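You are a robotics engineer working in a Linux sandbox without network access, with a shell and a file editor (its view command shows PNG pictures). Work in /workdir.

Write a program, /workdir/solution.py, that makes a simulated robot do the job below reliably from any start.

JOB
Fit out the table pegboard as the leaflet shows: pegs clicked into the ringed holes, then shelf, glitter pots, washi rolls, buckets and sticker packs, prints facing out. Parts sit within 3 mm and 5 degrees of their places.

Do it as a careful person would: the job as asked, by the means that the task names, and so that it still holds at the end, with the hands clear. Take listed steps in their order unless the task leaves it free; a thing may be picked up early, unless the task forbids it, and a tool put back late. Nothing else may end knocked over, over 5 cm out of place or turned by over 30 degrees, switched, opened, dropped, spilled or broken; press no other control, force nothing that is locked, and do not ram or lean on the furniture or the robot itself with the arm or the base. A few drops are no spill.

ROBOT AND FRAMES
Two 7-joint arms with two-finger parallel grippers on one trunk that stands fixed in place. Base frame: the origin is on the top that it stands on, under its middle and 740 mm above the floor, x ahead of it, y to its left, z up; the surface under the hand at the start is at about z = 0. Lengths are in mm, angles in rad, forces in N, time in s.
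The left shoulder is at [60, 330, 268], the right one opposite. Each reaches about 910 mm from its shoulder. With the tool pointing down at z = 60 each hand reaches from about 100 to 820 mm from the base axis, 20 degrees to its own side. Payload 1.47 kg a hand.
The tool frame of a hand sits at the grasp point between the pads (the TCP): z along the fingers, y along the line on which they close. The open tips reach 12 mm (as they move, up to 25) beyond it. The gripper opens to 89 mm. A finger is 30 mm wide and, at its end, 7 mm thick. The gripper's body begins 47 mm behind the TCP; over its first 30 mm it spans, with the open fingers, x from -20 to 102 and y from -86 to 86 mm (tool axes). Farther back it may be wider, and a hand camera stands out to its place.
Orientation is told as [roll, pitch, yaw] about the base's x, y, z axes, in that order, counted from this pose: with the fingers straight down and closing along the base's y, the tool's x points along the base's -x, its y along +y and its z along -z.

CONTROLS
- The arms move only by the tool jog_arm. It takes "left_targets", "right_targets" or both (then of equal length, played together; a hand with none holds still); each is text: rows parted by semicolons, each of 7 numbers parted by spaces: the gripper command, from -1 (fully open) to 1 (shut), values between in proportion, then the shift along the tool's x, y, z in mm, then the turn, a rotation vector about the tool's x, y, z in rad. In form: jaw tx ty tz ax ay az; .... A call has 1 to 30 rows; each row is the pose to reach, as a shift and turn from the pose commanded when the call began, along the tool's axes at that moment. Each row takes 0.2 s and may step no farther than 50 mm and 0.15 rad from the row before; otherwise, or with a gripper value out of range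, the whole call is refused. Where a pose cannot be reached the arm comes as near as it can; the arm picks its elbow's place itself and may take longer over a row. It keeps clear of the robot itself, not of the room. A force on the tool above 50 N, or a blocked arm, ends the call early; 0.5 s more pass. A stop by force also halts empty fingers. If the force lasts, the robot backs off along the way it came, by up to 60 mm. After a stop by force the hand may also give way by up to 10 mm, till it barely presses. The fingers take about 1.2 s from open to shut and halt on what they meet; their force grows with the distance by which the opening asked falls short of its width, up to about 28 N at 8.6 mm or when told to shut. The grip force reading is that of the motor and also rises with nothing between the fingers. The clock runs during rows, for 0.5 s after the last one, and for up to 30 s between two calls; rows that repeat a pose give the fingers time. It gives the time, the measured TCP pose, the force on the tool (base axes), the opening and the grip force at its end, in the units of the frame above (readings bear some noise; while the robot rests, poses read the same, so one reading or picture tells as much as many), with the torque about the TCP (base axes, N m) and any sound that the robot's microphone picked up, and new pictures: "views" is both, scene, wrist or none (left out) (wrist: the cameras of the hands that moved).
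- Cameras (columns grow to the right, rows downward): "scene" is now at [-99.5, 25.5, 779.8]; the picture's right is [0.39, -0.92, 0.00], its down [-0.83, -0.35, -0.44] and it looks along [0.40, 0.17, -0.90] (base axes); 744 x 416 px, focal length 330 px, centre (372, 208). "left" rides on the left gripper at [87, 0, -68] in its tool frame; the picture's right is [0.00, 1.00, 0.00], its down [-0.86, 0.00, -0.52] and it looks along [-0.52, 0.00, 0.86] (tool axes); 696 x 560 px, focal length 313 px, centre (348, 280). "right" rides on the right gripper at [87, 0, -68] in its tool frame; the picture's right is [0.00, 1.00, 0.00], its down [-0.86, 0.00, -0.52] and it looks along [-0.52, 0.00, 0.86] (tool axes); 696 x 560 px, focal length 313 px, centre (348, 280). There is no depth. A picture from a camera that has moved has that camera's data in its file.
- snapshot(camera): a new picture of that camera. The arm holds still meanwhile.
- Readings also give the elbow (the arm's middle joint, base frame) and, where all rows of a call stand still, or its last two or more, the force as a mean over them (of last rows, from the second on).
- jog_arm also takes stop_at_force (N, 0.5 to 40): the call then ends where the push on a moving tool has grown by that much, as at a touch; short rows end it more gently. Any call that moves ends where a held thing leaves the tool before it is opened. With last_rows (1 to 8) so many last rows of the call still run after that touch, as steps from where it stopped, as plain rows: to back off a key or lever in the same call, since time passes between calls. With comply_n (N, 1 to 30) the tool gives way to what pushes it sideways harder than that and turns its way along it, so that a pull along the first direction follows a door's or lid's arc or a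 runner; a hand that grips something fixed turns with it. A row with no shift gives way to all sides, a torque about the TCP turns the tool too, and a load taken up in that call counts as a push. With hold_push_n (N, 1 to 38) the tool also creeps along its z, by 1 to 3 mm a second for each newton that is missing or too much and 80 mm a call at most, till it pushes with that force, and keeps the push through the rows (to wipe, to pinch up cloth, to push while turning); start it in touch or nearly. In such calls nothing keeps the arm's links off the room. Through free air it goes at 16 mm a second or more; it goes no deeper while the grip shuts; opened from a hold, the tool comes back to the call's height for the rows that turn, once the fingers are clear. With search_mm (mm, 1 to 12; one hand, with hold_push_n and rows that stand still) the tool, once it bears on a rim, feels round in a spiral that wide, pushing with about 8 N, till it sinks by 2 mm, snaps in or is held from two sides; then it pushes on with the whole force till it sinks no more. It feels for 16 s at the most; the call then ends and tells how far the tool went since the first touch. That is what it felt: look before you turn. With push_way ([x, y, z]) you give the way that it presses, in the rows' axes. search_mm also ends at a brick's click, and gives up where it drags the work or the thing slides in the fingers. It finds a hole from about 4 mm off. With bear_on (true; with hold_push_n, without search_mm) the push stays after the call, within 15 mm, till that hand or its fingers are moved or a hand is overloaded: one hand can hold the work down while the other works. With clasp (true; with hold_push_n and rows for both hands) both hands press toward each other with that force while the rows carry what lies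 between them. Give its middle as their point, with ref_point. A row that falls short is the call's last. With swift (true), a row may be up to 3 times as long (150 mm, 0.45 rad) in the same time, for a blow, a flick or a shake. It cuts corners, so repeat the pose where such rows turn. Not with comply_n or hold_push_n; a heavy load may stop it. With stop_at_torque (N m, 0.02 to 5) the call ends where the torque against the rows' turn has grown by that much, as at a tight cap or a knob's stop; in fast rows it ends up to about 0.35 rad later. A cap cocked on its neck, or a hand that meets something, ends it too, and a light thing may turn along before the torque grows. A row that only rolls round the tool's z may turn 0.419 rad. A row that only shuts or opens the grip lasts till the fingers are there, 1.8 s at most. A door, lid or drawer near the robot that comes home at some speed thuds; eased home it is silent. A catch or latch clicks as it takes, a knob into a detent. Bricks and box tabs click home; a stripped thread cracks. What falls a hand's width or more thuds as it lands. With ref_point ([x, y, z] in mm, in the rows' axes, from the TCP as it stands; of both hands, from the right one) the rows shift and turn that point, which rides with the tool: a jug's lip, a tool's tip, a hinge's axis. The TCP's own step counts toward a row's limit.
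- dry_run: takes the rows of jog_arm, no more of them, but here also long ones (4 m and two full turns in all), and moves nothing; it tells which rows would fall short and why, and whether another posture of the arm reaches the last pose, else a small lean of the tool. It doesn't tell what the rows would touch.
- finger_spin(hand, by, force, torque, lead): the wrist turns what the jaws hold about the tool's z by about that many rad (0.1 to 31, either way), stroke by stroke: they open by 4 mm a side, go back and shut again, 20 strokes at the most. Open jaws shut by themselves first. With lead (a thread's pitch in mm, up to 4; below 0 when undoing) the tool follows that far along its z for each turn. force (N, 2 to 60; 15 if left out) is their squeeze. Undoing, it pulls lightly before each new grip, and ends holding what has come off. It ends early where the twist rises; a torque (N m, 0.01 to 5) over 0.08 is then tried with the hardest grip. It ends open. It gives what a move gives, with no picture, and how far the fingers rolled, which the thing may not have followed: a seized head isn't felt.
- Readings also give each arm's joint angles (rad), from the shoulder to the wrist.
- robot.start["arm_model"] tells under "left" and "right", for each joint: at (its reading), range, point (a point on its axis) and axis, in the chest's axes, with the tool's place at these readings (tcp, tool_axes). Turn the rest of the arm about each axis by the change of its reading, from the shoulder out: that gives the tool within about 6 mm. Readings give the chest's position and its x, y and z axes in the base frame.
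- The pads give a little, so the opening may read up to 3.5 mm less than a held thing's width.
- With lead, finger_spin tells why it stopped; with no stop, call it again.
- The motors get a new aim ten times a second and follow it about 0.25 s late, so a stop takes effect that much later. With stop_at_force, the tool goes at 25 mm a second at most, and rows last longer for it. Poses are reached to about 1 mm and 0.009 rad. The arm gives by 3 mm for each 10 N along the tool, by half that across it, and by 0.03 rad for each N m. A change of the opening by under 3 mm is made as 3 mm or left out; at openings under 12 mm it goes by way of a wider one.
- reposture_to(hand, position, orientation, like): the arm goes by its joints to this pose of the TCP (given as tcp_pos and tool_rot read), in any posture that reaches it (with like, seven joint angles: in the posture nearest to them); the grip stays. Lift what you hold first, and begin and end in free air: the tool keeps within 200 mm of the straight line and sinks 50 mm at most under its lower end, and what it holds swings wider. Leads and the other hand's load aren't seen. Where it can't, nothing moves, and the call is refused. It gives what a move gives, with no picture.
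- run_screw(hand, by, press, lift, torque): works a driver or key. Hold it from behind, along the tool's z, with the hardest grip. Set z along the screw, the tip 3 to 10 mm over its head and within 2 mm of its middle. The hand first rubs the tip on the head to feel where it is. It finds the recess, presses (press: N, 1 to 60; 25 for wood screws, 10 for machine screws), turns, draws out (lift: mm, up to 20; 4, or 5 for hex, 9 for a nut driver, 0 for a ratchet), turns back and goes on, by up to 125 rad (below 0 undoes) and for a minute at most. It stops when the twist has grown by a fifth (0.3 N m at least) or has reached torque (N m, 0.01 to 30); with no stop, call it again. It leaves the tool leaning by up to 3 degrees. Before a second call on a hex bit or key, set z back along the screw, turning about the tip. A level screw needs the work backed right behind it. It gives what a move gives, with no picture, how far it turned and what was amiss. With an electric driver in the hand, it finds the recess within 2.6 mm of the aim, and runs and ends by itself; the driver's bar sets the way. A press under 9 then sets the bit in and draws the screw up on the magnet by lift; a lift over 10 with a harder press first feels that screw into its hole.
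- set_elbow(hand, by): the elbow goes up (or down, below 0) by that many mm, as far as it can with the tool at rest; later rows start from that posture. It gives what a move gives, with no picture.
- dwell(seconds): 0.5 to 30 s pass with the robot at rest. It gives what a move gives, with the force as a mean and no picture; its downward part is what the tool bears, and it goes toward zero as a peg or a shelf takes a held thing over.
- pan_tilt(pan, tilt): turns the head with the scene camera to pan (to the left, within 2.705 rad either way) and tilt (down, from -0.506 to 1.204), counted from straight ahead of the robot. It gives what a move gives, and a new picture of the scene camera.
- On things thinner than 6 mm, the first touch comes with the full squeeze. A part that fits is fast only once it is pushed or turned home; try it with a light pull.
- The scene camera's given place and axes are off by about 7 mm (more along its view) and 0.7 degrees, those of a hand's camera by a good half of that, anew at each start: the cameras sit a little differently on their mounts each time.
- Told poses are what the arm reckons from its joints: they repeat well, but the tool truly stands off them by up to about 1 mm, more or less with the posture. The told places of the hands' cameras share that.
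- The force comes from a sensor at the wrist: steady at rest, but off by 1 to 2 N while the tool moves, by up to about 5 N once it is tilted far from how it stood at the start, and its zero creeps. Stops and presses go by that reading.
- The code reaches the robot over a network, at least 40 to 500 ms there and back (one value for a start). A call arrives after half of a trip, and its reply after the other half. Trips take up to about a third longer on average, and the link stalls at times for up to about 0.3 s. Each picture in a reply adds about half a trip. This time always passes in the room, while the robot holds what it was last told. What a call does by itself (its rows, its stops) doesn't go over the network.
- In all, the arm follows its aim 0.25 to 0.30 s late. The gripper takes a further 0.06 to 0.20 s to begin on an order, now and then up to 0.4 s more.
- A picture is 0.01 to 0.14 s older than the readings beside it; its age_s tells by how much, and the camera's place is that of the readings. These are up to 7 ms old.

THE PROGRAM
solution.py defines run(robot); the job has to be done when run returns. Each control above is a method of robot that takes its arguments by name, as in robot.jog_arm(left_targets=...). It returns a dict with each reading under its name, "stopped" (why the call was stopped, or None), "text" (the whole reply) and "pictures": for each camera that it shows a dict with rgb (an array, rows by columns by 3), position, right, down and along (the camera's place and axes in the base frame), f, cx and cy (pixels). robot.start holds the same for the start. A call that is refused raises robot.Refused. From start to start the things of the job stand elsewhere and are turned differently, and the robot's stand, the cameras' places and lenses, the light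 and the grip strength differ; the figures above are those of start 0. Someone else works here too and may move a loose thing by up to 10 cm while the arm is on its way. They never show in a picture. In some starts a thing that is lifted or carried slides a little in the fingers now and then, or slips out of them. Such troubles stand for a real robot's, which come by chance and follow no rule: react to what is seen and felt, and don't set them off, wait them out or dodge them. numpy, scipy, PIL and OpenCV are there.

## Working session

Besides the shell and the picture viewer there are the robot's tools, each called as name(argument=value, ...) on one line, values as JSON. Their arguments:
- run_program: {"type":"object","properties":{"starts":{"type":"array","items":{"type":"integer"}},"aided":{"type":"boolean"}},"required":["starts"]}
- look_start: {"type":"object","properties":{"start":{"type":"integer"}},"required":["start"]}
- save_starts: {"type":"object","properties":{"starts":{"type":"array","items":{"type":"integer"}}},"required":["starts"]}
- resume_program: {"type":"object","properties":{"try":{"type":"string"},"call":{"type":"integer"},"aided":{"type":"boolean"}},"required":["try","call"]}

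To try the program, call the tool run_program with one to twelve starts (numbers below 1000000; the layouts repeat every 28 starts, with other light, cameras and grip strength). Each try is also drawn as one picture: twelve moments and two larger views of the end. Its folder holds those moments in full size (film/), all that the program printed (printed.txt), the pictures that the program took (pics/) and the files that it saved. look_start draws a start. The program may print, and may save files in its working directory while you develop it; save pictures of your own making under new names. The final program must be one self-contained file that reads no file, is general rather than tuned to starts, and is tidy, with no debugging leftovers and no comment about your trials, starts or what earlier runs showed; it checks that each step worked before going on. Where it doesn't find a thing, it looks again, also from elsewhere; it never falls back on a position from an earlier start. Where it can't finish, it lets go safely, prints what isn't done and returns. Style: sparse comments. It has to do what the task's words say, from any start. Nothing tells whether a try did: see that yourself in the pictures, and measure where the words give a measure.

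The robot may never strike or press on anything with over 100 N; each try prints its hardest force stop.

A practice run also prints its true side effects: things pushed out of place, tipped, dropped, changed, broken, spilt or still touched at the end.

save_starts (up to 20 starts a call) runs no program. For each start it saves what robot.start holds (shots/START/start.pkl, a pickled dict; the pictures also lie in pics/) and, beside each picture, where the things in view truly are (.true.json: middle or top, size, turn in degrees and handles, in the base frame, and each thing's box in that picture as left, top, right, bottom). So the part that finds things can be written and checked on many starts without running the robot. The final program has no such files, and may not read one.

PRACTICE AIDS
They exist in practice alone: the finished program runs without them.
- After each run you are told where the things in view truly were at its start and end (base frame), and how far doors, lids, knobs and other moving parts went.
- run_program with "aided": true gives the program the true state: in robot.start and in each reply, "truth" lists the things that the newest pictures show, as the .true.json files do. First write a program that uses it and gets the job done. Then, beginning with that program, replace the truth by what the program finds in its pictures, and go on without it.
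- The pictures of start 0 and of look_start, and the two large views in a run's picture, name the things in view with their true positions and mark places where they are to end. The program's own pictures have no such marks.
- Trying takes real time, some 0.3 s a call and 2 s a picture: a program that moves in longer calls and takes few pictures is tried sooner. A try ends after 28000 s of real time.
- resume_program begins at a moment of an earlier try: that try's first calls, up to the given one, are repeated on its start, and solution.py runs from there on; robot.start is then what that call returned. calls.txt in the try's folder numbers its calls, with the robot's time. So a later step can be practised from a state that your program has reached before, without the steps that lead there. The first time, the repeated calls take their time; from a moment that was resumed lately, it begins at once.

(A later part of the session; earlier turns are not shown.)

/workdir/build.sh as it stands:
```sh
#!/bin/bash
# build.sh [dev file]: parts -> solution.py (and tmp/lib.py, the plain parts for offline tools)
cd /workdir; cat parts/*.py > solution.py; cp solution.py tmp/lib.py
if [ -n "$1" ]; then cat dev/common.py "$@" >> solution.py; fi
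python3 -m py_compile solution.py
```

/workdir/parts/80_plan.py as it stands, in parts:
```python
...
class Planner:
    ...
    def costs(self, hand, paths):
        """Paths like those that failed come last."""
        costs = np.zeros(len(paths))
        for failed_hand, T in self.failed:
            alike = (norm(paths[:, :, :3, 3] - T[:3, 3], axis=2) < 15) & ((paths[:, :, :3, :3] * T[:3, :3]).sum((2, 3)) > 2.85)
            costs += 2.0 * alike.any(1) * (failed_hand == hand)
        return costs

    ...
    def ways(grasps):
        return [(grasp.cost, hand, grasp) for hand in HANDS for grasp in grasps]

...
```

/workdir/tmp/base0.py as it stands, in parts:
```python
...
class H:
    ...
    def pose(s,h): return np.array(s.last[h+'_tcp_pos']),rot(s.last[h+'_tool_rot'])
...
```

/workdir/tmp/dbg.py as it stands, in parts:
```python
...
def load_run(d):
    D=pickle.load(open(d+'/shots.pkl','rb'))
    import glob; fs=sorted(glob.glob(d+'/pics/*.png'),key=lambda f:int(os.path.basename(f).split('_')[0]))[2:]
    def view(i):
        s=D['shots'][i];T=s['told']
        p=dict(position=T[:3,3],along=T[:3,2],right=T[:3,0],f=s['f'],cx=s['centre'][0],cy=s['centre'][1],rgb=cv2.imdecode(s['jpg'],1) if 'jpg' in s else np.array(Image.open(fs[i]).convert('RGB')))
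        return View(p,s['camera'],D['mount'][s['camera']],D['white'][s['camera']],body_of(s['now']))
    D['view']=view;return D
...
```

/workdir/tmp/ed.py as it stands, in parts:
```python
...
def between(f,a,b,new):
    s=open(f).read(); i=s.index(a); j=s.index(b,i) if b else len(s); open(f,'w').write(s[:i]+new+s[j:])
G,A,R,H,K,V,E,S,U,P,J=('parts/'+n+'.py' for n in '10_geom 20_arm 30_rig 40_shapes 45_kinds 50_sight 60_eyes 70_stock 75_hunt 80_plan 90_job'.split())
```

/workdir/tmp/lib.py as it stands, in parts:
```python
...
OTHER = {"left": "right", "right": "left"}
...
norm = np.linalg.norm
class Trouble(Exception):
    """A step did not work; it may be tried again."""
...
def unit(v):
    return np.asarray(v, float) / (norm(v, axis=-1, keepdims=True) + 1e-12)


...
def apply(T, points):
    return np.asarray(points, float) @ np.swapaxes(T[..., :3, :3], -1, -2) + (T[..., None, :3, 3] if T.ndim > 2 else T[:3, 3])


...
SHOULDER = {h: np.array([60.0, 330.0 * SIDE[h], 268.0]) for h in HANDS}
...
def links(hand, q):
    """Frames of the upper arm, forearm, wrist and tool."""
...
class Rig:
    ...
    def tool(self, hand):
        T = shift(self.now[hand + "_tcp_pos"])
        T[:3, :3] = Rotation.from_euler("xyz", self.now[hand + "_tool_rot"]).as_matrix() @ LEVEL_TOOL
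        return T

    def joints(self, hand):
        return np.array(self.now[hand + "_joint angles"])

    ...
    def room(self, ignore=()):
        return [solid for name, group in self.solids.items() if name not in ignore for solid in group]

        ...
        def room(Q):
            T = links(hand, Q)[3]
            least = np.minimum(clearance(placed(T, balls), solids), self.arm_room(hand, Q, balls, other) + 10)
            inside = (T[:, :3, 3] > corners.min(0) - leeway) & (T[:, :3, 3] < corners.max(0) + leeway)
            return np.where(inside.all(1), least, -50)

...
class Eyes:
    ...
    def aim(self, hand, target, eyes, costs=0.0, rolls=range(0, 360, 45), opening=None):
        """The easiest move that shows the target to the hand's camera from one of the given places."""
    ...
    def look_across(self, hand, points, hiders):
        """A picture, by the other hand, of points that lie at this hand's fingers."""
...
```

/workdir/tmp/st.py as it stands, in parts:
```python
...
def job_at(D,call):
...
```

```bash
cd /workdir && cat dev/common.py dev/j.py dev/short.py; cat tmp/la.py tmp/mock.py tmp/st.py tmp/ed.py
```

```text
# ================= dev helpers
import time as _time, pickle as _pickle
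np.set_printoptions(suppress=True, precision=2, linewidth=170)
def truth(rig, name, near=None):
    ts = [t for t in rig.truths if name in t['name']]
    return ts if near is None else min(ts, key=lambda t: norm(np.array(t['centre']) - near))
LOG=open('log.txt','w')
_call = Rig.call
def _logged(self, control, **a):
    try:
        r = _call(self, control, **a)
    except Trouble as e:
        LOG.write(f'!! {e} {a}\n'); raise
    if 'truth' in r and r['truth']:
        self.truths = r['truth']['things'] if isinstance(r['truth'], dict) else r['truth']
    self.calls = getattr(self, 'calls', 0) + 1
    notes=[l for l in r.get('text','').split('\n') if not l.startswith(('time','left_','right_','chest','head pan','truth','left joints','right joints')) and l.strip()]
    LOG.write(f"#{self.calls} {control} { {k:(v if 'targets' not in k else v.count(';')+1) for k,v in a.items()} } t={r.get('time')} {notes} "+' '.join(f"{h[0]}:{r[h+'_tcp_pos']} F{r[h+'_contact_force']} w{r[h+'_opening']} q{r[h+'_joint angles']}" for h in HANDS if 'time' in r and (h==a.get('hand') or h+'_targets' in a))+'\n'); LOG.flush()
    h = a.get('hand') or ('left' if 'left_targets' in a else 'right' if 'right_targets' in a else None)
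    if h and VERBOSE and 'time' in r:
        extra = {k: v for k, v in r.items() if k not in self.robot.start and k not in ('truth', 'pictures') and 'allow a turn' not in k}
        dq = np.round(abs(self.joints(h) - a['like']).max(), 2) if 'like' in a else ''
        print(f"   #{self.calls} {r['time']:.0f}s {control[:4]} {h[0]} {r[h+'_tcp_pos']} F{r[h+'_contact_force']} w{r[h+'_opening']} g{r[h+'_grasp_force']} {dq} {r['stopped'] or ''} {extra or ''}")
    return r
Rig.call = _logged
VERBOSE = True
SHOTS=[]
_view=Eyes.view
def _kept(self,camera,picture=None):
    v=_view(self,camera,picture); r=self.rig
    v.n=len(SHOTS)
    SHOTS.append(dict(camera=camera,told=v.told,f=v.f,centre=v.centre,now={k:x for k,x in r.now.items() if k not in('pictures','truth','text')},truth=getattr(r,'truths',None),call=getattr(r,'calls',0),tag=TAG[0]))
    return v
TAG=['']
Eyes.view=_kept
def dump(eyes,**more): _pickle.dump(dict(shots=SHOTS,mount=eyes.mount,white=eyes.white,board=eyes.board,told=eyes.told,**more),open('shots.pkl','wb'))


_expect=Rig.expect
def _exp(self,hand,T):
    try: _expect(self,hand,T)
    except Trouble as e:
        print('   !!',e,np.round(gap(self.tool(hand),T),3),'call',self.calls)
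        raise
Rig.expect=_exp
Rig.calls=0
VERBOSE=False
import traceback as _tb, os as _os
def true_of(rig,part,near):
    key={PEG:'peg',POT:str(part.colour)+' glitter',ROLL:str(part.colour)+' dotted',BUCKET:str(part.colour)+' mini',PACK:part.name.split()[0]+' sticker',SHELF:'shelf'}.get(part.kind,'zzz')
    ts=[t for t in getattr(rig,'truths',[]) if key in t['name']]
    return min(ts,key=lambda t:norm(np.array(t['centre'])-near[:3,3])) if ts else None
def vs(rig,part,pose):
    if pose is None: return 'nopose'
    t=true_of(rig,part,pose)
    return 'no truth' if not t else '-' if part.kind is PEG and norm(pose[:3,3]-t['centre'])>25 else f"est-true {(pose[:3,3]-t['centre']).round(1)} yaw {t['yaw']:.0f} tilt {t['tilt']}"
def say(*a):
    LOG.write('>>> '+' '.join(map(str,a))+'\n'); LOG.flush()
ATTRS=('pose','last_seen','socket','fallen','hung','done','misses','mends','searches','troubles','doubted')
def state(job):
    s=job.stock
    return dict(calls=job.rig.calls,mount=dict(job.eyes.mount),white=dict(job.eyes.white),sightings=list(job.eyes.sightings),board=job.eyes.board,told=job.eyes.told,asked=dict(job.rig.asked),
        failed=list(job.planner.failed),things=[{a:getattr(t,a) for a in ATTRS} for t in [*s.trays,*s.parts]],
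        hold=job.hold and (job.hold.hand,job.hold.part.name,tuple(job.hold.grasp)))
STATES={}
def restore(job,st):
    s=job.stock; e=job.eyes; e.mount=st['mount']; e.white=st['white']; e.told=st['told']; e.sightings=st['sightings']; e.put_board(st['board']); job.rig.asked=st['asked']; job.planner.failed=st['failed']
    for t,d in zip([*s.trays,*s.parts],st['things']): t.__dict__.update(d)
    for t,d in zip([*s.trays,*s.parts],st['things']): s.note(t,d['pose'])
    if st['hold']: job.keep(st['hold'][0],[p for p in s.parts if p.name==st['hold'][1]][0],Grasp(*st['hold'][2]))
def wrap_method(cls,name,after=None,before=None):
    f=getattr(cls,name)
    def g(self,*a,**k):
        b=before(self,*a,**k) if before else None
        r=f(self,*a,**k)
        if after: after(self,b,r,*a,**k)
        return r
    setattr(cls,name,g)
def six(T): return np.r_[T[:3,3],rotvec_of(T)/DEG].round(1)
def mark(views,**k):
    for v in views: SHOTS[v.n].setdefault('marks',[]).append({**k,'views':[u.n for u in views],'poses':[u.pose for u in views]})
def vn(views): return 'v'+','.join(f'{v.n}{v.camera[0]}' for v in views)
LAST=[0]
_relocate=relocate
def relocate(*a,**k):
    r=_relocate(*a,**k); LAST[0]=r[0]; return r
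_locate=locate
def locate(*a,**k):
    r=_locate(*a,**k); LAST[0]=r[0][0] if r else 0; return r
def lk(j,p,pose,v): return likeness(p.kind,p.colour,pose[None],v,True,j.stock.hiders(p))[0]
wrap_method(Stock,'confirm',before=lambda s,p,v:p.pose,after=lambda s,b,r,p,v:(say(f'  confirm {vn(v)} {r} L{LAST[0]:.2f} moved',(p.pose[:3,3]-b[:3,3]).round(1),vs(s.rig,p,p.pose)),mark(v,what='confirm',name=p.name,pose=p.pose,prior=b)))
wrap_method(Stock,'find',before=lambda s,t,*a:t.pose,after=lambda s,b,r,t,v,*a:(say(f'  find {t.name} {vn(v)} {r} L{LAST[0]:.2f}',None if t.pose is None else six(t.pose),'was',None if b is None else b[:3,3].round(),vs(s.rig,t,t.pose)),r and mark(v,what='find',name=t.name,pose=t.pose)))
wrap_method(Stock,'seek',before=lambda s,t:say(f'  SEEK {t.name} #{s.rig.calls} fallen {t.fallen} near',t.last_seen))
wrap_method(Job,'measure',before=lambda j,v,e:(j.hold.grasp.pose,inv(e)@j.held_pose()),after=lambda j,b,r,v,e:(say(f'  measure {vn(v)} L{lk(j,j.hold.part,inv(e)@j.held_pose(),v):.2f} slide',six(inv(j.hold.grasp.pose)@b[0])[[0,2,4]] if 0 else np.r_[(inv(j.hold.grasp.pose)-inv(b[0]))[:3,3],rotvec_of(inv(j.hold.grasp.pose)@b[0])/DEG].round(1),'arm',(apply(e,b[1][:3,3])-b[1][:3,3]).round(1),'w',j.rig.opening(j.hold.hand),vs(j.rig,j.hold.part,inv(e)@j.held_pose())),mark(v,what='measure',name=j.hold.part.name,pose=inv(e)@j.held_pose(),prior=b[1],tool=inv(e)@j.rig.tool(j.hold.hand))))
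wrap_method(Job,'slid',after=lambda j,b,r,v,e:(say(f'  slid {vn([v])} {r} L{LAST[0]:.2f} arm',(apply(e,j.held_pose()[:3,3])-j.held_pose()[:3,3]).round(1),vs(j.rig,j.hold.part,inv(e)@j.held_pose())),mark([v],what='slid',name=j.hold.part.name,pose=inv(e)@j.held_pose())))
wrap_method(Job,'peck',before=lambda j,h,*g:j.rig.calls,after=lambda j,b,r,h,*g:say('  peck',(j.rig.calls-b-2)//2,(j.rig.tool(h)[:3,3]-g[-1][:3,3]).round(1),j.rig.force(h)))
wrap_method(Job,'check',before=lambda j,p,v:p.pose,after=lambda j,b,r,p,v:(say(f'  check {p.name} {vn(v)} {r} L{LAST[0]:.2f} done {p.done} off',np.r_[(p.pose-j.stock.goal(p))[:3,3],rotvec_of(p.pose@inv(j.stock.goal(p)))/DEG].round(1),vs(j.rig,p,p.pose)),mark(v,what='check',name=p.name,pose=p.pose,prior=b)))
wrap_method(Job,'feel',after=lambda j,b,r,h,path,*a:r and say(f'  feel stopped #{j.rig.calls}',str(j.rig.now['stopped'])[:70],(j.rig.tool(h)[:3,3]-path[-1][:3,3]).round(1),j.rig.force(h)))
wrap_method(Job,'seat',before=lambda j,*a:j.rig.clicks,after=lambda j,b,r,h,_,g:say('  seat',j.rig.clicks-b,(j.rig.tool(h)[:3,3]-g[:3,3]).round(1),j.rig.force(h)))
wrap_method(Job,'press',after=lambda j,b,r,p,pl:say('  press',p.done,p.hung))
def _adv(j,p):
    STATES[j.rig.calls]=state(j); return _time.process_time()
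wrap_method(Job,'advance',before=_adv)
gi=lambda p,g:next((f'{n}{i}' for n,l in (('g',p.kind.grasps),('p',p.kind.pinches)) for i,x in enumerate(l) if x is g),'?')
def hs(H,l): return f"{l.merit:.2f}"+(f" {l.pose[:3,3].round()} {vs(H.stock.rig,H.part,l.pose)}" if l.merit else '')
wrap_method(Hunt,'search',after=lambda H,b,l,spot,v:say(f'   search {spot[:2].round()} {vn(v)}',hs(H,l)))
wrap_method(Hunt,'verify',after=lambda H,b,r,spot:say(f'   verify {r}',None if H.part.pose is None else six(H.part.pose)))
wrap_method(Hunt,'run',before=lambda H:(_time.process_time(),H.stock.rig.now['time']),after=lambda H,b,r:say(f"   hunt cpu {_time.process_time()-b[0]:.0f} t {H.stock.rig.now['time']-b[1]:.0f} found {H.part.pose is not None}"))
def _poses(s,*a): return {t.name:t.pose for t in (*s.trays,*s.parts) if t.socket is None}
def _rev(s,b,r,v,*a):
    for t in (*s.trays,*s.parts):
        p=b.get(t.name)
        if p is not None and t.pose is not None and gap(p,t.kind.aligned(t.pose,p) if t in s.parts else t.pose)[0]>3: say(f'  review {t.name} {vn(v)} moved',(t.pose-p)[:3,3].round(),vs(s.rig,t,t.pose))
wrap_method(Stock,'review',before=_poses,after=_rev)
for _n in ('pick','mend','press'): wrap_method(Job,_n,before=lambda j,p,pl,_n=_n:say(f"{_n} {p.name} t{j.rig.now['time']:.0f} #{j.rig.calls} {pl.hand} cost {pl.cost:.1f} {gi(p,pl.grasp)}"))
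for _n in ('place','hand_over','set_down'): wrap_method(Job,_n,before=lambda j,m,_n=_n:say(f" {_n} t{j.rig.now['time']:.0f} #{j.rig.calls} cost {m.cost:.1f}"))
_init=Trouble.__init__
def _tr(self,*a):
    _init(self,*a); say('  !trouble',str(a[0])[:150],_tb.extract_stack()[-2].name)
Trouble.__init__=_tr
wrap_method(Job,'recover',before=lambda j:j.hold,after=lambda j,b,r:b and not j.hold and say(f'  DROP {b.part.name} #{j.rig.calls} at',b.part.last_seen.round(),'hung',b.part.hung))
wrap_method(Stock,'survey',after=lambda s,b,r:say('survey',s.rig.now['time'],s.eyes.board[:3,3],[t.name for t in s.missing()]))
wrap_method(Job,'inspect',before=lambda j:say(f"inspect t{j.rig.now['time']:.0f} #{j.rig.calls}"))
JOBS=[]
wrap_method(Job,'__init__',after=lambda j,b,r,robot:JOBS.append(j))
if 'RESUME' in globals():
    def _i(self,rig): self.rig=rig
    Eyes.__init__=_i
    def _s(self):
        job=JOBS[0]; job.rig.calls=RESUME['calls']; job.rig.call('dwell',seconds=0.5); restore(job,RESUME)
        if job.hold: job.work_on(job.hold.part,False)
    Stock.survey=_s
_run=run
def run(robot):
    try: _run(robot)
    except Exception: print(_tb.format_exc()[-1200:]); say(_tb.format_exc())
    finally:
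        j=JOBS[0]; say('END',j.rig.now['time'],'cpu',round(_time.process_time()),'rss',__import__('resource').getrusage(0).ru_maxrss//1024,'board',j.eyes.board[:3,3].round(1),[p.name for p in j.stock.parts if not p.done]); dump(j.eyes,states=STATES)
wrap_method(Rig,'connect',before=lambda r,*a:_time.process_time(),after=lambda r,b,w,h,g,l:(w is None or _time.process_time()-b>6) and say(f'  connect {h} leeway {l} ok {w is not None} cpu {_time.process_time()-b:.0f}'))
CAP=3600
def _cap(j,p):
    if j.rig.now['time']>CAP: raise RuntimeError('time cap')
wrap_method(Job,'advance',before=_cap)

_R=[None]; DROPS={}; CHOSEN=[]
def _plan(j,b,r,robot):
    _R[0]=R=np.random.default_rng(int(abs(robot.start['pictures']['scene']['f']*1e4+robot.start['pictures']['scene']['position'][0]*1e3))%2**31)
    pick=lambda l:l[R.integers(len(l))]
    parts=[pick(j.stock.of(k)) for k in (ROLL,BUCKET,PACK)]
    if R.random()<.5: parts+=[j.stock.shelf,pick(j.stock.of(POT))]
    pegs=[n for p in parts for n in p.needs if n.kind is PEG]
    CHOSEN.extend(parts+pegs)
    for p in parts+[pick(pegs),pick(pegs)]: DROPS[p.name]=int(R.integers(0,2)) if p.kind in (SHELF,PACK) else 0
    say('DROPS',DROPS)
wrap_method(Job,'__init__',after=_plan)
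_work=Job.work_on
Job.work_on=lambda j,p,a:_work(j,p,a) if p in CHOSEN else None
_jog=Rig.jog
def _dropjog(self,hand,path=(),opening=None,step=25.0,rest=0,**o):
    j=JOBS[0]
    if j.hold and j.hold.hand==hand and j.hold.part.name in DROPS and step==STRIDE+5:
        DROPS.pop(j.hold.part.name); k=int(_R[0].random()*len(path))+1; asked=self.asked[hand]
        _jog(self,hand,path[:k],step=step); _jog(self,hand,opening=j.hold.grasp.gape+25,rest=5); _jog(self,hand,opening=asked,rest=5)
        raise Trouble('dev drop')
    return _jog(self,hand,path,opening,step,rest,**o)
Rig.jog=_dropjog
CAP=3300
from st import *
for run,start,v in (('026',118,142),('026',121,None),('026',124,None),('024',60,None),('024',69,None)):
    D=load_run(f'runs/{run}_start{start}')
    for i,s in enumerate(D['shots']):
        for m in s.get('marks',[]):
            if m['what'] in('measure','check') and len(m['views'])==1:
                job=job_at(D,s['call']); job.rig.now=dict(s['now']); h=s['camera']; rig=job.rig; part=job.P[m['name']]; pose=m['pose']
                calls=[]
                def look(move,*a): calls.append(move); return None
                job.eyes.look=look
                _aim=job.eyes.aim
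                def aim(hand,target,eyes,costs,**k):
                    w=unit(np.array(eyes)-target)[::3]; print('   ways',[(round(np.degrees(np.arctan2(x[1],x[0]))%360),round(np.degrees(np.arcsin(x[2])))) for x in w][:30]); return _aim(hand,target,eyes,costs,**k)
                job.eyes.aim=aim
                print(run,start,i,m['what'],m['name'],h,rig.tool(h)[:3,3],'z',rig.tool(h)[:3,2],'y',rig.tool(h)[:3,1],'elbow',links(h,rig.joints(h))[1][:3,3])
                job.eyes.look_across(h,apply(pose,part.kind.edges[::len(part.kind.edges)//12,:3]),rig.room(('floors','surroundings',part.name))); print('  ->',calls[0] and calls[0].path[0][:3,3])
import sys,os,pickle,time; sys.path.insert(0,'tmp'); sys.path.insert(0,'.')
n=int(sys.argv[1]); kinds=sys.argv[2].split(',')
import sv
rig0,eyes0,S0=sv.world(n); st=pickle.load(open(f'shots/{n}/start.pkl','rb'))
os.chdir('tmp/mock'); exec(open('../../solution.py').read())
class Robot:
    class Refused(Exception): pass
    def __init__(s):
        s.q={h:np.array(st[h+'_joint angles']) for h in HANDS}; s.w=dict.fromkeys(HANDS,89.); s.t=0; s.start={**st,**s.read()}
        s.cam={h:eyes0.told[h] for h in HANDS}; s.start['pictures']={**st['pictures'],**{h:s.pic(h) for h in HANDS}}
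    def read(s,text=''):
        r=dict(time=s.t,stopped=None,text=text)
        for h in HANDS:
            T=links(h,s.q[h])[3]; r.update({h+'_tcp_pos':T[:3,3].round(1).tolist(),h+'_tool_rot':Rotation.from_matrix(T[:3,:3]@LEVEL_TOOL).as_euler('xyz').tolist(),h+'_joint angles':s.q[h].round(3).tolist(),h+'_opening':s.w[h],h+'_contact_force':[0,0,0]})
        return r
    def pic(s,h):
        T=links(h,s.q[h])[3]@s.cam[h]; return {**st['pictures'][h],'position':T[:3,3],'right':T[:3,0],'along':T[:3,2]}
    def jog_arm(s,**a):
        for h in HANDS:
            if h+'_targets' in a:
                rows=np.array([r.split() for r in a[h+'_targets'].split(';')],float); T=links(h,s.q[h])[3]
                assert len(rows)<=30; d=np.diff(np.vstack([0*rows[:1],rows]),axis=0); assert norm(d[:,1:4],axis=1).max()<50
                s.q[h]=follow(h,s.q[h][None],line([T]+[T@nudge(r[1:]) for r in rows],15,.05))[0][0,-1]; s.w[h]=(1-rows[-1,0])*44.5; s.t+=.2*len(rows)+.7
        return s.read('heard: snap' if 'hold_push_n' in a and np.random.rand()<.6 else '')
    def reposture_to(s,hand,position,orientation,like): s.q[hand]=np.array(like); s.t+=3; return s.read()
    def dwell(s,seconds): s.t+=seconds; return s.read()
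    def snapshot(s,camera): return dict(pictures={camera:s.pic(camera)},text='')
def survey(S):
    S.eyes.put_board(eyes0.board)
    for t,u in zip([*S.trays,*S.parts],[*S0.trays,*S0.parts]): S.note(t,u.pose)
    for p in S.parts:
        if p.pose is None or not any(k in p.name for k in kinds): p.socket=None; p.hung=p.done=True; S.note(p,S.goal(p) if p.kind is PEG else None)
Stock.survey=survey
def keepstate(cls,name,result):
    f=getattr(cls,name)
    def g(self,*a):
        j=JOBS[0]; s=state(j); f(self,*a); restore(j,s); return result(self,*a)
    setattr(cls,name,g)
keepstate(Stock,'confirm',lambda *a:True); keepstate(Stock,'review',lambda *a:None); keepstate(Job,'measure',lambda *a:None)
def chk(j,p,v): p.done=p.mends>0; return True
keepstate(Job,'check',chk)
Job.grips=lambda *a:True; Eyes.sight=lambda *a,**k:None
_seat=Job.seat
_feel=Job.feel
def feel(j,h,path,*a): return _feel(j,h,path,*a) or (j.hold is None and j.rig.asked[h]==0)
Job.feel=feel
dump=lambda *a,**k:None
def _sk(S,t): raise KeyboardInterrupt
Stock.seek=_sk
Stock.find=lambda *a:False
Job.inspect=(lambda f:lambda j:([setattr(p,'done',False) or setattr(p,'needs',[j.stock.peg_tray]) for p in j.stock.parts if p.pose is None],f(j)))(Job.inspect)
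run(Robot())
from dbg import *
def job_at(D,call):
    st=D['states'][max(c for c in D['states'] if c<=call)]
    class R: start=dict([s for s in D['shots'] if s['call']<=max(st['calls'],1)][-1]['now'])
    Eyes.__init__=lambda s,r:setattr(s,'rig',r)
    job=Job(R); s=job.stock; e=job.eyes; e.mount=st['mount']; e.white=st['white']; e.told=st['told']; e.sightings=st['sightings']; e.put_board(st['board']); job.rig.asked=st['asked']
    for t,d in zip([*s.trays,*s.parts],st['things']): t.__dict__.update(d)
    for t,d in zip([*s.trays,*s.parts],st['things']): s.note(t,d['pose'])
    if st['hold']: job.keep(st['hold'][0],[p for p in s.parts if p.name==st['hold'][1]][0],Grasp(*st['hold'][2]))
    job.planner.failed=list(st['failed']); job.P={p.name:p for p in s.parts}
    return job
def at(run,start,call):
    D=load_run(f'runs/{run}_start{start}'); return D,job_at(D,call)
def set_arms(job,**q):
    for h,v in q.items():
        T=links(h,np.array(v,float))[3]
        job.rig.now={**job.rig.now,h+'_joint angles':list(v),h+'_tcp_pos':T[:3,3].tolist(),h+'_tool_rot':Rotation.from_matrix(T[:3,:3]@LEVEL_TOOL).as_euler('xyz').tolist()}
def nearest(job,hand,q,w):
    B=job.rig.body(hand,np.array(q),hand_balls(w)); return sorted(((round(float(clearance(B,s)),1),n) for n,s in job.rig.solids.items() if s))[:4]
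def sub(f,a,b,n=1):
    s=open(f).read(); assert s.count(a)>=1,(f,a); open(f,'w').write(s.replace(a,b,n))
def between(f,a,b,new):
    s=open(f).read(); i=s.index(a); j=s.index(b,i) if b else len(s); open(f,'w').write(s[:i]+new+s[j:])
G,A,R,H,K,V,E,S,U,P,J=('parts/'+n+'.py' for n in '10_geom 20_arm 30_rig 40_shapes 45_kinds 50_sight 60_eyes 70_stock 75_hunt 80_plan 90_job'.split())
```

```bash
cd /workdir && export OMP_NUM_THREADS=1 && ./build.sh && timeout 500 python3 tmp/la.py 2>&1 | cut -c1-330 | tail -40
```

```text
026 118 142 measure red bucket right [ 471.7 -272.9  127.4] z [ 0.65 -0.65 -0.38] y [-0.71 -0.71  0.  ] elbow [  85.38 -232.18  547.99]
   ways [(180, 12), (180, 26), (180, 40), (180, 54), (180, 68), (196, 12), (196, 26), (196, 40), (196, 54), (196, 68), (212, 12), (212, 26), (212, 40), (212, 54), (212, 68), (228, 12), (228, 26), (228, 40), (228, 54), (228, 68), (244, 12), (244, 26), (244, 40), (244, 54), (244, 68)]
  -> None
026 121 33 measure peg 8 left [306.9 -15.5 128.5] z [ 0.    0.26 -0.97] y [0.   0.97 0.26] elbow [ 93.83 238.82 549.33]
   ways [(116, 12), (116, 26), (116, 40), (116, 54), (116, 68), (132, 12), (132, 26), (132, 40), (132, 54), (132, 68), (148, 12), (148, 26), (148, 40), (212, 12), (228, 12), (228, 26), (244, 12), (244, 26), (244, 40)]
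  -> None
026 121 61 measure teal bucket left [473.8 254.  128.8] z [ 0.72  0.42 -0.56] y [ 0.5  -0.87 -0.  ] elbow [ 66.71 291.77 563.13]
   ways [(116, 12), (116, 26), (116, 40), (116, 54), (116, 68), (132, 12), (132, 26), (132, 40), (132, 54), (148, 12), (148, 26), (148, 40), (148, 54)]
  -> None
026 124 142 check teal bucket left [489.9  19.8 162.4] z [ 0.49  0.51 -0.7 ] y [ 0.72 -0.69 -0.  ] elbow [139.31 197.73 522.6 ]
   ways [(116, 12), (116, 26), (116, 40), (116, 54), (116, 68), (132, 12), (132, 26), (132, 40), (132, 54), (132, 68), (148, 12), (148, 26), (148, 40), (148, 54), (148, 68), (164, 12), (164, 26), (164, 40), (164, 54), (164, 68), (180, 12), (180, 26), (180, 40), (180, 54), (196, 12)]
  -> None
026 124 143 check teal bucket left [469.5  19.7 153.7] z [ 0.7   0.47 -0.53] y [ 0.57 -0.82  0.02] elbow [120.71 200.97 529.29]
   ways [(116, 12), (116, 26), (116, 40), (116, 54), (116, 68), (132, 12), (132, 26), (132, 40), (132, 54), (132, 68), (148, 12), (148, 26), (148, 40), (148, 54), (148, 68), (164, 12), (164, 26), (164, 40), (164, 54), (164, 68), (180, 12), (180, 26), (180, 40), (180, 54), (180, 68), (244, 12), (244, 26), (244, 40), (244, 68)]
  -> None
024 60 103 measure teal bucket right [ 473.1 -234.6  131.1] z [ 0.61 -0.35 -0.71] y [ 0.49  0.87 -0.  ] elbow [  57.3  -288.87  562.8 ]
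   ways [(196, 12), (196, 26), (212, 12), (212, 26), (212, 40), (212, 54), (228, 12), (228, 26), (228, 40), (228, 54), (228, 68), (244, 12), (244, 26), (244, 40), (244, 54), (244, 68)]
  -> None
024 69 91 check red bucket left [460.2  -0.1 155.2] z [ 0.81  0.25 -0.53] y [ 0.3  -0.95  0.01] elbow [106.73 226.   542.96]
   ways [(116, 12), (116, 26), (116, 40), (116, 54), (116, 68), (132, 12), (132, 26), (132, 40), (132, 54), (132, 68), (148, 12), (148, 26), (148, 40), (148, 54), (148, 68), (164, 12), (164, 26), (164, 40), (164, 54), (164, 68), (228, 12), (228, 26), (228, 40), (228, 54), (228, 68), (244, 12), (244, 26), (244, 40), (244, 54), (2
  -> [490.91 -66.18 235.29]
```

```bash
cd /workdir && cat parts/40_shapes.py parts/45_kinds.py
```

```text
# ---------------------------------------------------------------- shapes

def ring_of(count):
    angles = (np.arange(count) + 0.5) * 2 * np.pi / count
    return np.stack([np.cos(angles), np.sin(angles), 0 * angles], 1)


def columns(*parts):
    parts = [np.atleast_2d(np.array(p, float)) for p in parts]
    return np.hstack([np.broadcast_to(p, (max(map(len, parts)), p.shape[1])) for p in parts])


def rim(centre, radius, count, face=Z, wall=True):
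    """Edge samples (point, tangent, the normals on either side) of a level circle."""
    out = ring_of(count)
    return columns(centre + radius * out, np.cross(Z, out), face, out if wall else face)


def edge(a, b, one, other, count):
    a, b = np.array(a, float), np.array(b, float)
    return columns(a + (b - a) * ((np.arange(count) + 0.5) / count)[:, None], unit(b - a), one, other)


def cuboid(size, centre=(0, 0, 0), spacing=8.0):
    half, axes, rows = np.array(size, float) / 2, np.eye(3), []
    for i, s, t in itertools.product(range(3), (1, -1), (1, -1)):
        one, other = s * axes[i - 1], t * axes[i - 2]
        middle = centre + (one + other) * half
        rows.append(edge(middle - axes[i] * half, middle + axes[i] * half, one, other, int(size[i] / spacing + 0.5)))
    return np.vstack(rows)


def tube(centre, heights, radii):
    """Flank samples (point on the axis, axis, radius, slope) of an upright cylinder or cone."""
    heights, radii = np.array(heights, float), np.broadcast_to(radii, len(heights))
    slope = (radii[-1] - radii[0]) / (heights[-1] - heights[0])
    return columns(centre + heights[:, None] * Z, Z, radii[:, None], slope)


def wall(height, radius, count):
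    return columns(height * Z + radius * ring_of(count), ring_of(count))


def moved(T, rows):
    rows = rows.reshape(len(rows), -1, 3) @ T[:3, :3].T
    rows[:, 0] += T[:3, 3]
    return rows.reshape(len(rows), -1)


class Shape:
    """How a kind of thing looks and how much room it takes, in its own frame."""

    def __init__(self, edges, patches, solids=(), tubes=(), rests=(), spacing=6.0, sure=0.5):
        self.edges = np.vstack(edges)
        self.rests, self.spacing, self.sure = rests, spacing, sure
        self.tubes = np.vstack([np.zeros((0, 8)), *tubes])
        self.patches = patches
        self.solids = list(solids)

    def outline(self, eyes):
        """Points and tangents of the outline as seen from each eye, and which of them face it."""
        eyes = eyes[:, None]
        point, tangent, one, other = np.split(self.edges, 4, 1)
        sight = unit(eyes - point)
        facing = [np.maximum((sight * one).sum(2), (sight * other).sum(2)) > 0.08]
        points, tangents = [np.broadcast_to(point, sight.shape)], [np.broadcast_to(tangent, sight.shape)]
        centre, axis, radius, slope = np.split(self.tubes, [3, 6, 7], 1)
        along = ((eyes - centre) * axis).sum(2, keepdims=True)
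        across = eyes - centre - along * axis
        cosine = (radius + slope * along) / (norm(across, axis=2, keepdims=True) + 1e-9)
        for s in (1, -1):
            out = cosine * unit(across) + s * np.sqrt(np.clip(1 - cosine ** 2, 0, 1)) * np.cross(axis, unit(across))
            points.append(centre + radius * out)
            tangents.append(axis + slope * out)
            facing.append(abs(cosine[..., 0]) < 0.8)
        return np.concatenate(points, 1), np.concatenate(tangents, 1), np.concatenate(facing, 1)

    def at(self, pose):
        return [(pose @ T, half, is_round) for T, half, is_round in self.solids]

    def balls(self):
        rows = []
        for T, half, is_round in self.solids:
            radius = np.clip(half.min(), 5, 15)
            inner = np.maximum(half - radius, 0)
            grid = np.array(list(itertools.product(*(np.linspace(-h, h, int(np.ceil(h / radius)) + 1) for h in inner))))
            if is_round:
                grid[:, :2] *= np.minimum(1, inner[0] / (norm(grid[:, :2], axis=1, keepdims=True) + 1e-9))
            rows.append(columns(apply(T, grid), radius * 1.2))
        return np.vstack(rows)


# The board's frame sits on its face at the middle hole of the lowest row: x into it, y left, z up.
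PITCH, LOWEST_ROW = 70.0, 100.0
RINGED = [(0, 0), (1, 0), (2, 0), (4, 1), (6, 1), (0, 2), (2, 2), (4, 3), (6, 3)]
OUT_OF_BOARD = frame((0, 0, 0), -X, Z)


def hole(column, row):
    return np.array([0.0, (3 - column) * PITCH, row * PITCH])


def board_shape():
    edges, patches = [], {"teal": [], "dark": [], "yellow": [], "white": []}
    for place in itertools.product(range(7), range(4)):
        T = shift(hole(*place)) @ OUT_OF_BOARD
        edges.append(moved(T, rim(0 * Z, 11.2 if place in RINGED else 6.15, 12, wall=False)))
        if place in RINGED:
            patches["teal"].append(moved(T, columns(8.7 * ring_of(4), Z)))
        else:
            patches["dark"].append(moved(T, columns(0 * Z, Z)))
        patches["yellow" if place[1] % 2 else "white"].append(moved(T, columns(26 * ring_of(4), Z)))
    solids = [box(shift((150, 0, 100.5)), (303, 526, 311))]
    for y in (251, -251):
        solids += [box(shift((54, y, -78)), (112, 18, 46)), box(shift((3, y, -95)), (174, 35, 12))]
    return Shape(edges, {name: np.vstack(rows) for name, rows in patches.items()}, solids)


HOLES = np.array([hole(*place) for place in itertools.product(range(7), range(4))])
BOARD = board_shape()
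BOARD_AFAR = Shape([BOARD.edges], {"dark": columns(HOLES, -X),
                                   "yellow": BOARD.patches["yellow"], "white": BOARD.patches["white"],
                                   **{f"{name} end {s}": columns([(0, s * y, z) for y in ys for z in (55, 85, 195, 225)], -X)
                                      for name, ys in (("yellow", (190, 230)), ("other", (256,))) for s in (1, -1)}})
OVER_TABLE = [(-400, -400, -100), (-60, 400, 130)]
BACK_WALL = box(shift((460, 0, 400)), (600, 4000, 2000))
LEAFLET = box(shift((-72, -525, -100)) @ turn(Y * 30 * DEG) @ shift((100, 0, 165)), (204, 470, 350))
CLOTHES = box(shift((-330, -900, -100)), (520, 860, 110))



Grasp = namedtuple("Grasp", "pose width gape cost")
MAKESHIFT = 5.0
DOWN = frame((0, 0, 0), -Z, X)
UPRIGHT, ON_SIDE, OVER = np.eye(4), turn(Y * np.pi / 2), turn(X * np.pi)


def spins(count):
    return np.array([turn(Z * 2 * np.pi * k / count) for k in range(count)])


ROUND = np.vstack([spins(24), OVER @ spins(24)])


def grasps(points, tilts, bite, width, gape, cost=0.0, turns=(0, 180), axes=np.eye(4)):
    """The tool comes down the z of axes, tilted about the line on which it closes; its tips pass each point by bite."""
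    return [Grasp(shift(p) @ axes @ turn(Z * a * DEG) @ turn(Y * t * DEG) @ DOWN @ shift((bite - fingertip(width)) * Z), width, gape, cost)
            for p, t, a in itertools.product(points, tilts, turns)]


def pinches(points, depths, width, gape, cost=0.0, turns=(0, 180), axes=np.eye(4), tilts=(0, 22, 42, 60)):
    """Makeshift grasps, tilted with the camera up: the lowest corners of the fingers pass each point by a depth, the greater the better."""
    return [Grasp(shift(p) @ axes @ turn(Z * a * DEG) @ shift(-depth * Z) @ turn(-Y * t * DEG) @ DOWN @ shift((15 * np.sign(t), 0, -fingertip(width))),
                  width, gape, MAKESHIFT + cost + abs(t) / 40 + norm(p) / 50 + 1.5 * n)
            for p, t, a, (n, depth) in itertools.product(points, tilts, turns, enumerate(depths))]


def tiptoe(T):
    """The pose, turned like T, that has the lowest edge of the shut fingers at the origin."""
    corners = apply(T, [(x, y, fingertip(0)) for x in (15, -15) for y in (7, -7)])
    return shift(-corners[corners[:, 2] < corners[:, 2].min() + 0.5].mean(0)) @ T


def both(*values):
    return [s * v for v in values for s in ((1, -1) if v else (1,))]


def resting(height, pose=np.eye(4), yaws=1, period=360):
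    return [turn(Z * k * period / yaws * DEG) @ shift(height * Z) @ pose for k in range(yaws)]


class Kind(Shape):
    """A shape that can be handled: its grasps, its like poses, the ways it can rest and its way onto the board."""

    def __init__(self, edges, patches, solids, tubes=(), rests=(), spacing=6.0, sure=0.6, stands=None, lean=np.eye(4), **handling):
        super().__init__(edges, patches, solids, tubes, rests, spacing, sure)
        self.stands, self.lean = stands or rests, lean
        self.load = self.balls()
        self.grasps, self.pinches, self.twins = handling["grasps"], handling["pinches"], handling["twins"]
        self.falls, self.entry, self.lift = handling["falls"], handling["entry"], handling["lift"]

    def squared(self, pose):
        """A round thing that lies is given the spin at which its grasps come straight down."""
        return frame(pose[:3, 3], pose[:3, 2], -Z) if self.twins is ROUND and abs(pose[2, 2]) < 0.8 else pose

    def aligned(self, pose, to):
        """Of the poses in which the thing looks the same, the one that is turned least from to."""
        pose = max(pose @ self.twins, key=lambda T: np.trace(T[:3, :3].T @ to[:3, :3]))
        return frame(pose[:3, 3], pose[:3, 2], to[:3, 0]) if self.twins is ROUND else pose


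def points_on(xs, ys, zs, normal):
    return columns(np.array(list(itertools.product(xs, ys, zs)), float), normal)


def rectangle(length, width, height, count):
    corners = [(a * length / 2, b * width / 2, height) for a, b in ((1, 1), (-1, 1), (-1, -1), (1, -1))]
    return np.vstack([edge(corners[i - 1], corners[i], Z, Z, count) for i in range(4)])


def handle(count):
    angles = np.linspace(0.1, np.pi - 0.1, count)
    centres = np.stack([27.5 * np.cos(angles), 0 * angles, 4.7 + 41 * np.sin(angles)], 1)
    return columns(centres, unit(np.stack([-27.5 * np.sin(angles), 0 * angles, 41 * np.cos(angles)], 1)), 1.1, 0)


def tray(edges, wood, insert):
    border = [(x, y) for x in both(1) for y in both(0, 0.4, 0.8)] + [(x, y) for y in both(1) for x in both(0, 0.4, 0.8)]
    inner, outer = (columns([(*np.where(np.abs(p) == 1, TRAY_INSIDE + d, TRAY_INSIDE) * p, z) for p in border], Z) for d, z in ((-9, 6), (14, 0)))
    rims = [box(shift((x, 0, 6)), (5, 260, 13.5)) for x in both(137.5)] + [box(shift((0, y, 6)), (280, 5, 13.5)) for y in both(127.5)]
    return Shape([rectangle(*TRAY_INSIDE * 2, 12.5, 16), rectangle(279, 259, 12.5, 8), *edges], {"dim": inner, "light": outer, "wood": wood},
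                 rims + [insert], rests=resting(0, yaws=48), spacing=16, sure=0.6)


TRAY_FLOOR, BLOCK_TOP, TRAY_INSIDE = 6.0, 24.0, np.array([135.5, 125.5])
BLOCK, RACK = shift((60, 45, 0)), shift((95, 0, TRAY_FLOOR)) @ turn(Z * np.pi / 2)
SOCKETS = [BLOCK @ shift((x, y, 48.5)) for x in (-45, 0, 45) for y in (-45, 0, 45)]
PEG_TRAY = tray([moved(BLOCK, rectangle(120, 120, BLOCK_TOP, 14))], moved(BLOCK, points_on(both(22, 55), both(22, 55), [BLOCK_TOP], Z)),
                box(BLOCK @ shift(15 * Z), (120, 120, 19)))
RACK_TRAY = tray([moved(RACK @ shift(y * Y), rectangle(200, 8.5, 16, 10)[np.r_[10:20, 30:40]]) for y in both(7.75)],
                 moved(RACK, points_on(np.linspace(-94, 94, 11), both(7.75), [16], Z)), box(RACK @ shift(8 * Z), (200, 25, 17)))

PEG = Kind(
    [rim(s * 42.3 * Z, 5.5, 14, s * Z) for s in (1, -1)],
    {"own": np.vstack([wall(h, 6, 6) for h in (-36, -18, 0, 18, 36)])},
    [drum(np.eye(4), 12, 85)], [tube(0 * Z, np.linspace(-38, 38, 12), 6)],
    grasps=[g for tilts, cost in (([25], 0), ([12, 35], 0.3), ([-15, -25], 1.0)) for g in grasps([22.5 * Z], tilts, 17, 12, 28, cost, [0])]
    + grasps([12 * Z], [-66], -1.5, 12, 28, 3, [0]) + grasps([12 * Z], [-78], 1.5, 12, 28, 3, [0]),
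    pinches=pinches([z * Z for z in both(0, 18, 35)], (4, 0.5), 12, 20, 0, [0], ON_SIDE)
    + pinches([0 * Z], (4,), 85, 89, 3, both(90), ON_SIDE, (0, 22, -22, 42)) + grasps([30 * Z], [0], 10, 12, 28, MAKESHIFT, [0]),
    twins=ROUND, rests=[], spacing=5, sure=0.63, falls=[ON_SIDE] * 9 + [UPRIGHT],
    stands=resting(6, ON_SIDE, 4, 180), entry=[(-52, 0, 0)], lift=95)
PRESSES = [g for tilt in (0, *both(12, 22)) for g in grasps([42.5 * Z], [tilt], 0, 0, 0, abs(tilt) / 15, [0])]

POT = Kind(
    [rim(s * 22 * Z, 15, 22, s * Z) for s in (1, -1)],
    {"own": np.vstack([columns(s * 22 * Z + 9 * ring_of(5), s * Z) for s in (1, -1)] + [wall(h, 15, 8) for h in (-11, 11)]),
     "other": np.vstack([columns(36 * ring_of(8), s * Z) for s in (1, -1)])},
    [drum(np.eye(4), 30, 44)], [tube(0 * Z, np.linspace(-18, 18, 7), 15)],
    grasps=grasps([9 * Z], both(35), 10, 30, 43, 0, [0]) + grasps([9 * Z], both(22, 50), 10, 30, 43, 0.3, [0])
    + grasps([8 * Z], both(62), 6, 30, 43, 2, [0]),
    pinches=pinches([z * Z for z in both(0, 14)], (8, 1), 30, 40, 0, [0], ON_SIDE) + pinches([14 * Z], (6, 0), 30, 40, 0, [0], tilts=(0,))
    + pinches([y * Y for y in both(0, 12)], (6, -5), 44, 55, 0.5, [90], ON_SIDE, (0,)),
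    twins=ROUND, rests=resting(22), stands=resting(22) + resting(15, ON_SIDE, 4, 180), falls=[ON_SIDE, ON_SIDE, UPRIGHT],
    entry=[(-25, 0, 40), (0, 0, 12)], lift=60)

ROLL = Kind(
    [rim(s * 7.5 * Z, r, n, s * Z, r > 20) for s in (1, -1) for r, n in ((22, 24), (16.8, 16), (14.5, 16))],
    {"own": np.vstack([columns(s * 7.5 * Z + 19.3 * ring_of(10), s * Z) for s in (1, -1)] + [wall(0, 22, 10)]),
     "core": np.vstack([columns(s * 7.5 * Z + 15.7 * ring_of(12), s * Z) for s in (1, -1)]),
     "other": np.vstack([columns(34 * ring_of(8), s * Z) for s in (1, -1)])},
    [drum(np.eye(4), 44, 15)], [tube(0 * Z, (-3, 3), 22)],
    grasps=[g for tilts, bite, cost in (([0], 4.5, 0), (both(12), 3, 0.1), (both(24), 0.5, 0.8), ([-55], 8, 3))
            for g in grasps([0 * Z], tilts, bite, 44, 56, cost, [0])] + grasps([7 * X, -7 * X], [0], 4.5, 44, 56, 0.8, [0]),
    pinches=pinches([0 * Z], (5, -2), 44, 53, 0, [0]) + pinches([0 * Z], (7,), 44, 54, 0, [0], ON_SIDE, both(0, 22, 42))
    + pinches([0 * Z], (-6,), 15, 27, 0.5, [90], ON_SIDE, (0,)),
    twins=ROUND, rests=resting(7.5), spacing=3.5, falls=[ON_SIDE, UPRIGHT],
    entry=[(-54, 0, 8.5), (0, 0, 6)], lift=55)

BUCKET = Kind(
    [rim(10 * Z, 25.9, 28, wall=False), rim(-48 * Z, 21.4, 16, -Z)],
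    {"own": np.vstack([wall(h, r, 10) for h, r in ((-34, 22.5), (-21, 23.5), (5, 25.5))] + [columns(10 * Z + 25.4 * ring_of(10), Z)]),
     "dark": columns(10 * Z + 18 * ring_of(8), Z)},
    [drum(shift(-19 * Z), 51, 58), box(shift(29 * Z), (59, 5, 38))], [tube(0 * Z, np.linspace(-42, 2, 8), np.linspace(21.9, 25.3, 8)), handle(19)],
    grasps=[g for a in (0, *both(15, 30, 45, 67), 90) for t in both(*((45, 56, 68) if abs(a) < 50 else (68,)))
            for g in grasps([-(6 + 15 / np.sin(abs(t) * DEG)) * Z], [t], 11, 49.5, 70, abs(a) / 40 + abs(abs(t) - 56) / 40, [90 + a])],
    pinches=[g for a in range(0, 180, 20) for z, width in ((-8, 50), (-30, 46.5))
             for g in pinches([z * Z], (10,), width, 64, 0, (0, 180), turn(Z * a * DEG) @ ON_SIDE, (0, 25, 45))]
    + pinches([0 * Z], (8,), 51, 64, tilts=(0, 22)),
    twins=spins(2), rests=resting(48), spacing=4, sure=0.55,
    stands=resting(48, yaws=6, period=180) + [T for a in (90, 40, 140) for T in resting(23.7, turn(Y * 86 * DEG) @ turn(Z * a * DEG), 6)],
    falls=[turn(Y * a * DEG) @ turn(Z * b * DEG) for a in (0, 45, 85, 85) for b in range(0, 180, 30)],
    entry=[(-50, 0, 14), (0, 0, 12)], lift=60)
HANDLE = Shape([np.zeros((0, 12))], {}, tubes=[handle(41)])

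PACK = Kind(
    [cuboid((62, 4, 95), spacing=6)] + [moved(shift((0, s * 2, 33)) @ turn(-X * s * np.pi / 2), rim(0 * Z, 8.5, 12, wall=False)) for s in (1, -1)],
    {"own": np.vstack([points_on(both(16, 27), [2 * s], (42, 34, 26), s * Y) for s in (1, -1)]
                      + [points_on(both(28.5), [2 * s], (10, -10), s * Y) for s in (1, -1)]),
     "vivid": points_on((0, *both(18.6)), [-2], (2.6, -16), -Y), "own back": points_on((0, *both(18.6)), [2], (2.6, -16, -34.6), Y)},
    [box(np.eye(4), (62, 4, 95))],
    grasps=[g for tilts, bite, cost in (([0], 7, 0), (both(12), 5, 0.3), (both(22), 3, 0.8))
            for g in grasps([(x, 0, 39.5) for x in both(27)], tilts, bite, 4, 16, cost)],
    pinches=[g for s in (1, -1) for g in pinches([z * Z for z in both(0, 20, 38)], (7, 1.3), 62, 72, 0, both(90), turn(X * s * np.pi / 2))]
    + [g for p, axes in (((20, 0, 0), ON_SIDE), ((-20, 0, 0), inv(ON_SIDE)), ((0, 0, -36), OVER))
       for g in grasps([p], both(0, 25), 6, 4, 16, MAKESHIFT, axes=axes)],
    twins=spins(1), rests=[], sure=0.55, stands=[T for s in (1, -1) for T in resting(2, turn(X * s * np.pi / 2), 4)],
    falls=[turn(X * a * DEG) for a in both(90, 90, 90, 40)],
    lean=shift(41.5 * Z) @ turn(X * 12.5 * DEG) @ shift(-41.5 * Z), entry=[(-58, 0, 2.5), (0, 0, 2.5)], lift=45)

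SHELF = Kind(
    [cuboid((190, 54, 15), (0, 0, 4))] + [rim((x, 0, 11.5), 16, 20, wall=False) for x in (-60, 0, 60)],
    {"own": np.vstack([points_on(both(30, 86), (-19, 0, 19), [11.5], Z), points_on((-60, 0, 60), both(22), [11.5], Z),
                       points_on(both(0, 30, 60), (-19, 0, 19), [-3.5], -Z)] + [points_on(both(20, 55, 85), [27 * s], [4], s * Y) for s in (1, -1)]),
     "other": np.vstack([points_on(xs, ys, [4], s * Z) for xs, ys in ((both(0, 70), both(44)), (both(112), both(12))) for s in (1, -1)])},
    [box(shift(4 * Z), (190, 54, 15))] + [box(shift((x, 0, -7.5)), (10, 54, 8)) for x in both(83)],
    grasps=grasps([(x, 0, 4) for x in both(42)], [0, *both(18, 34)], 4.5, 54, 70)
    + grasps([(x, 0, 4) for x in both(42)], [0, *both(12)], 3, 54, 70, 2, axes=OVER)
    + [g._replace(cost=abs(t) / 50 + abs(x) / 60) for x in (0, *both(30)) for t in (0, *both(18, 36, 52))
       for g in grasps([(x, 16, 4)], [t], 11, 15, 34, axes=turn(-X * np.pi / 2))],
    pinches=[g for axes in (UPRIGHT, OVER) for g in pinches([(x, 0, 4) for x in both(0, 30, 60, 85)], (5, -2), 54, 65, 0, [0], axes, (0, 22, 42))],
    twins=spins(2), rests=resting(11.5, yaws=18, period=180), spacing=10, sure=0.67,
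    stands=resting(11.5, yaws=6, period=180) + resting(11.5, OVER, 4, 180) + resting(27, turn(X * np.pi / 2), 4, 180),
    falls=[UPRIGHT, UPRIGHT, OVER, turn(X * np.pi / 2)],
    entry=[(-60, 0, 18), (0, 0, 12)], lift=60)
```

```bash
cd /workdir && export OMP_NUM_THREADS=1 && python3 - <<'E'
import sys; sys.path.insert(0,'tmp')
from ed import *
between(E,"        options = [(way, cost, d) for way, cost in zip(ways, costs) if cost < costs.min() + 3","    def put_board",'''        nearness = ways @ unit(SHOULDER[OTHER[hand]] - target)
        for chosen in (costs < costs.min() + 3, (hidden < 0.6) & (nearness > np.median(nearness)), hidden < 0.6):
            options = list(itertools.product(np.flatnonzero(chosen), (230, 320, 430)))
            try:
                if options:
                    return self.look(self.aim(OTHER[hand], target, [target + ways[n] * d for n, d in options], [costs[n] + d / 120 for n, d in options]))
            except Trouble:
                continue
        return None

''')
E
./build.sh && cat > tmp/la.py <<'E'
from st import *
for run,start,v in (('026',118,142),('026',121,None),('026',124,None),('024',60,None),('024',69,None)):
    D=load_run(f'runs/{run}_start{start}')
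    for i,s in enumerate(D['shots']):
        for m in s.get('marks',[]):
            if m['what'] in('measure','check') and len(m['views'])==1:
                job=job_at(D,s['call']); job.rig.now=dict(s['now']); h=s['camera']; rig=job.rig; part=job.P[m['name']]; pose=m['pose']
                calls=[]
                def look(move,*a):
                    calls.append(move)
                    if move is None: raise Trouble('x')
                job.eyes.look=look
                print(run,start,i,m['what'],m['name'],h,rig.tool(h)[:3,3],'z',rig.tool(h)[:3,2],'y',rig.tool(h)[:3,1],'elbow',links(h,rig.joints(h))[1][:3,3])
                job.eyes.look_across(h,apply(pose,part.kind.edges[::len(part.kind.edges)//12,:3]),rig.room(('floors','surroundings',part.name))); c=calls[-1]
                if c:
                    eye=(c.path[0]@job.eyes.told[OTHER[h]])[:3,3]-pose[:3,3]; print('  ->',len(calls),eye,norm(eye),unit(eye)@rig.tool(h)[:3,1],c.cost)
                else: print('  -> None',len(calls))
E
timeout 500 python3 tmp/la.py 2>&1 | cut -c1-330 | tail -40
```

```text
026 118 142 measure red bucket right [ 471.7 -272.9  127.4] z [ 0.65 -0.65 -0.38] y [-0.71 -0.71  0.  ] elbow [  85.38 -232.18  547.99]
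  -> None 3
026 121 33 measure peg 8 left [306.9 -15.5 128.5] z [ 0.    0.26 -0.97] y [0.   0.97 0.26] elbow [ 93.83 238.82 549.33]
  -> 2 [ -90.62 -185.8   100.83] 230.00000000000003 -0.6659551655200696 6.347684384350145
026 121 61 measure teal bucket left [473.8 254.  128.8] z [ 0.72  0.42 -0.56] y [ 0.5  -0.87 -0.  ] elbow [ 66.71 291.77 563.13]
  -> 2 [ -82.67 -169.7   249.55] 312.90121064064 0.3359977812277429 8.384701727876424
026 124 142 check teal bucket left [489.9  19.8 162.4] z [ 0.49  0.51 -0.7 ] y [ 0.72 -0.69 -0.  ] elbow [139.31 197.73 522.6 ]
  -> 2 [-300.51   85.57   57.21] 317.6475904697001 -0.8684466776870394 6.6872046576199295
026 124 143 check teal bucket left [469.5  19.7 153.7] z [ 0.7   0.47 -0.53] y [ 0.57 -0.82  0.02] elbow [120.71 200.97 529.29]
  -> 2 [-300.84   85.33   57.22] 317.89651260753783 -0.7548289812498484 6.581885519654097
024 60 103 measure teal bucket right [ 473.1 -234.6  131.1] z [ 0.61 -0.35 -0.71] y [ 0.49  0.87 -0.  ] elbow [  57.3  -288.87  562.8 ]
  -> 2 [-52.56 108.54 287.37] 311.6511191759912 0.21691209610643072 8.894168802534319
024 69 91 check red bucket left [460.2  -0.1 155.2] z [ 0.81  0.25 -0.53] y [ 0.3  -0.95  0.01] elbow [106.73 226.   542.96]
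  -> 1 [ -90.1  -186.34   91.5 ] 226.29765756628134 0.671191169359312 5.185775488067877
```

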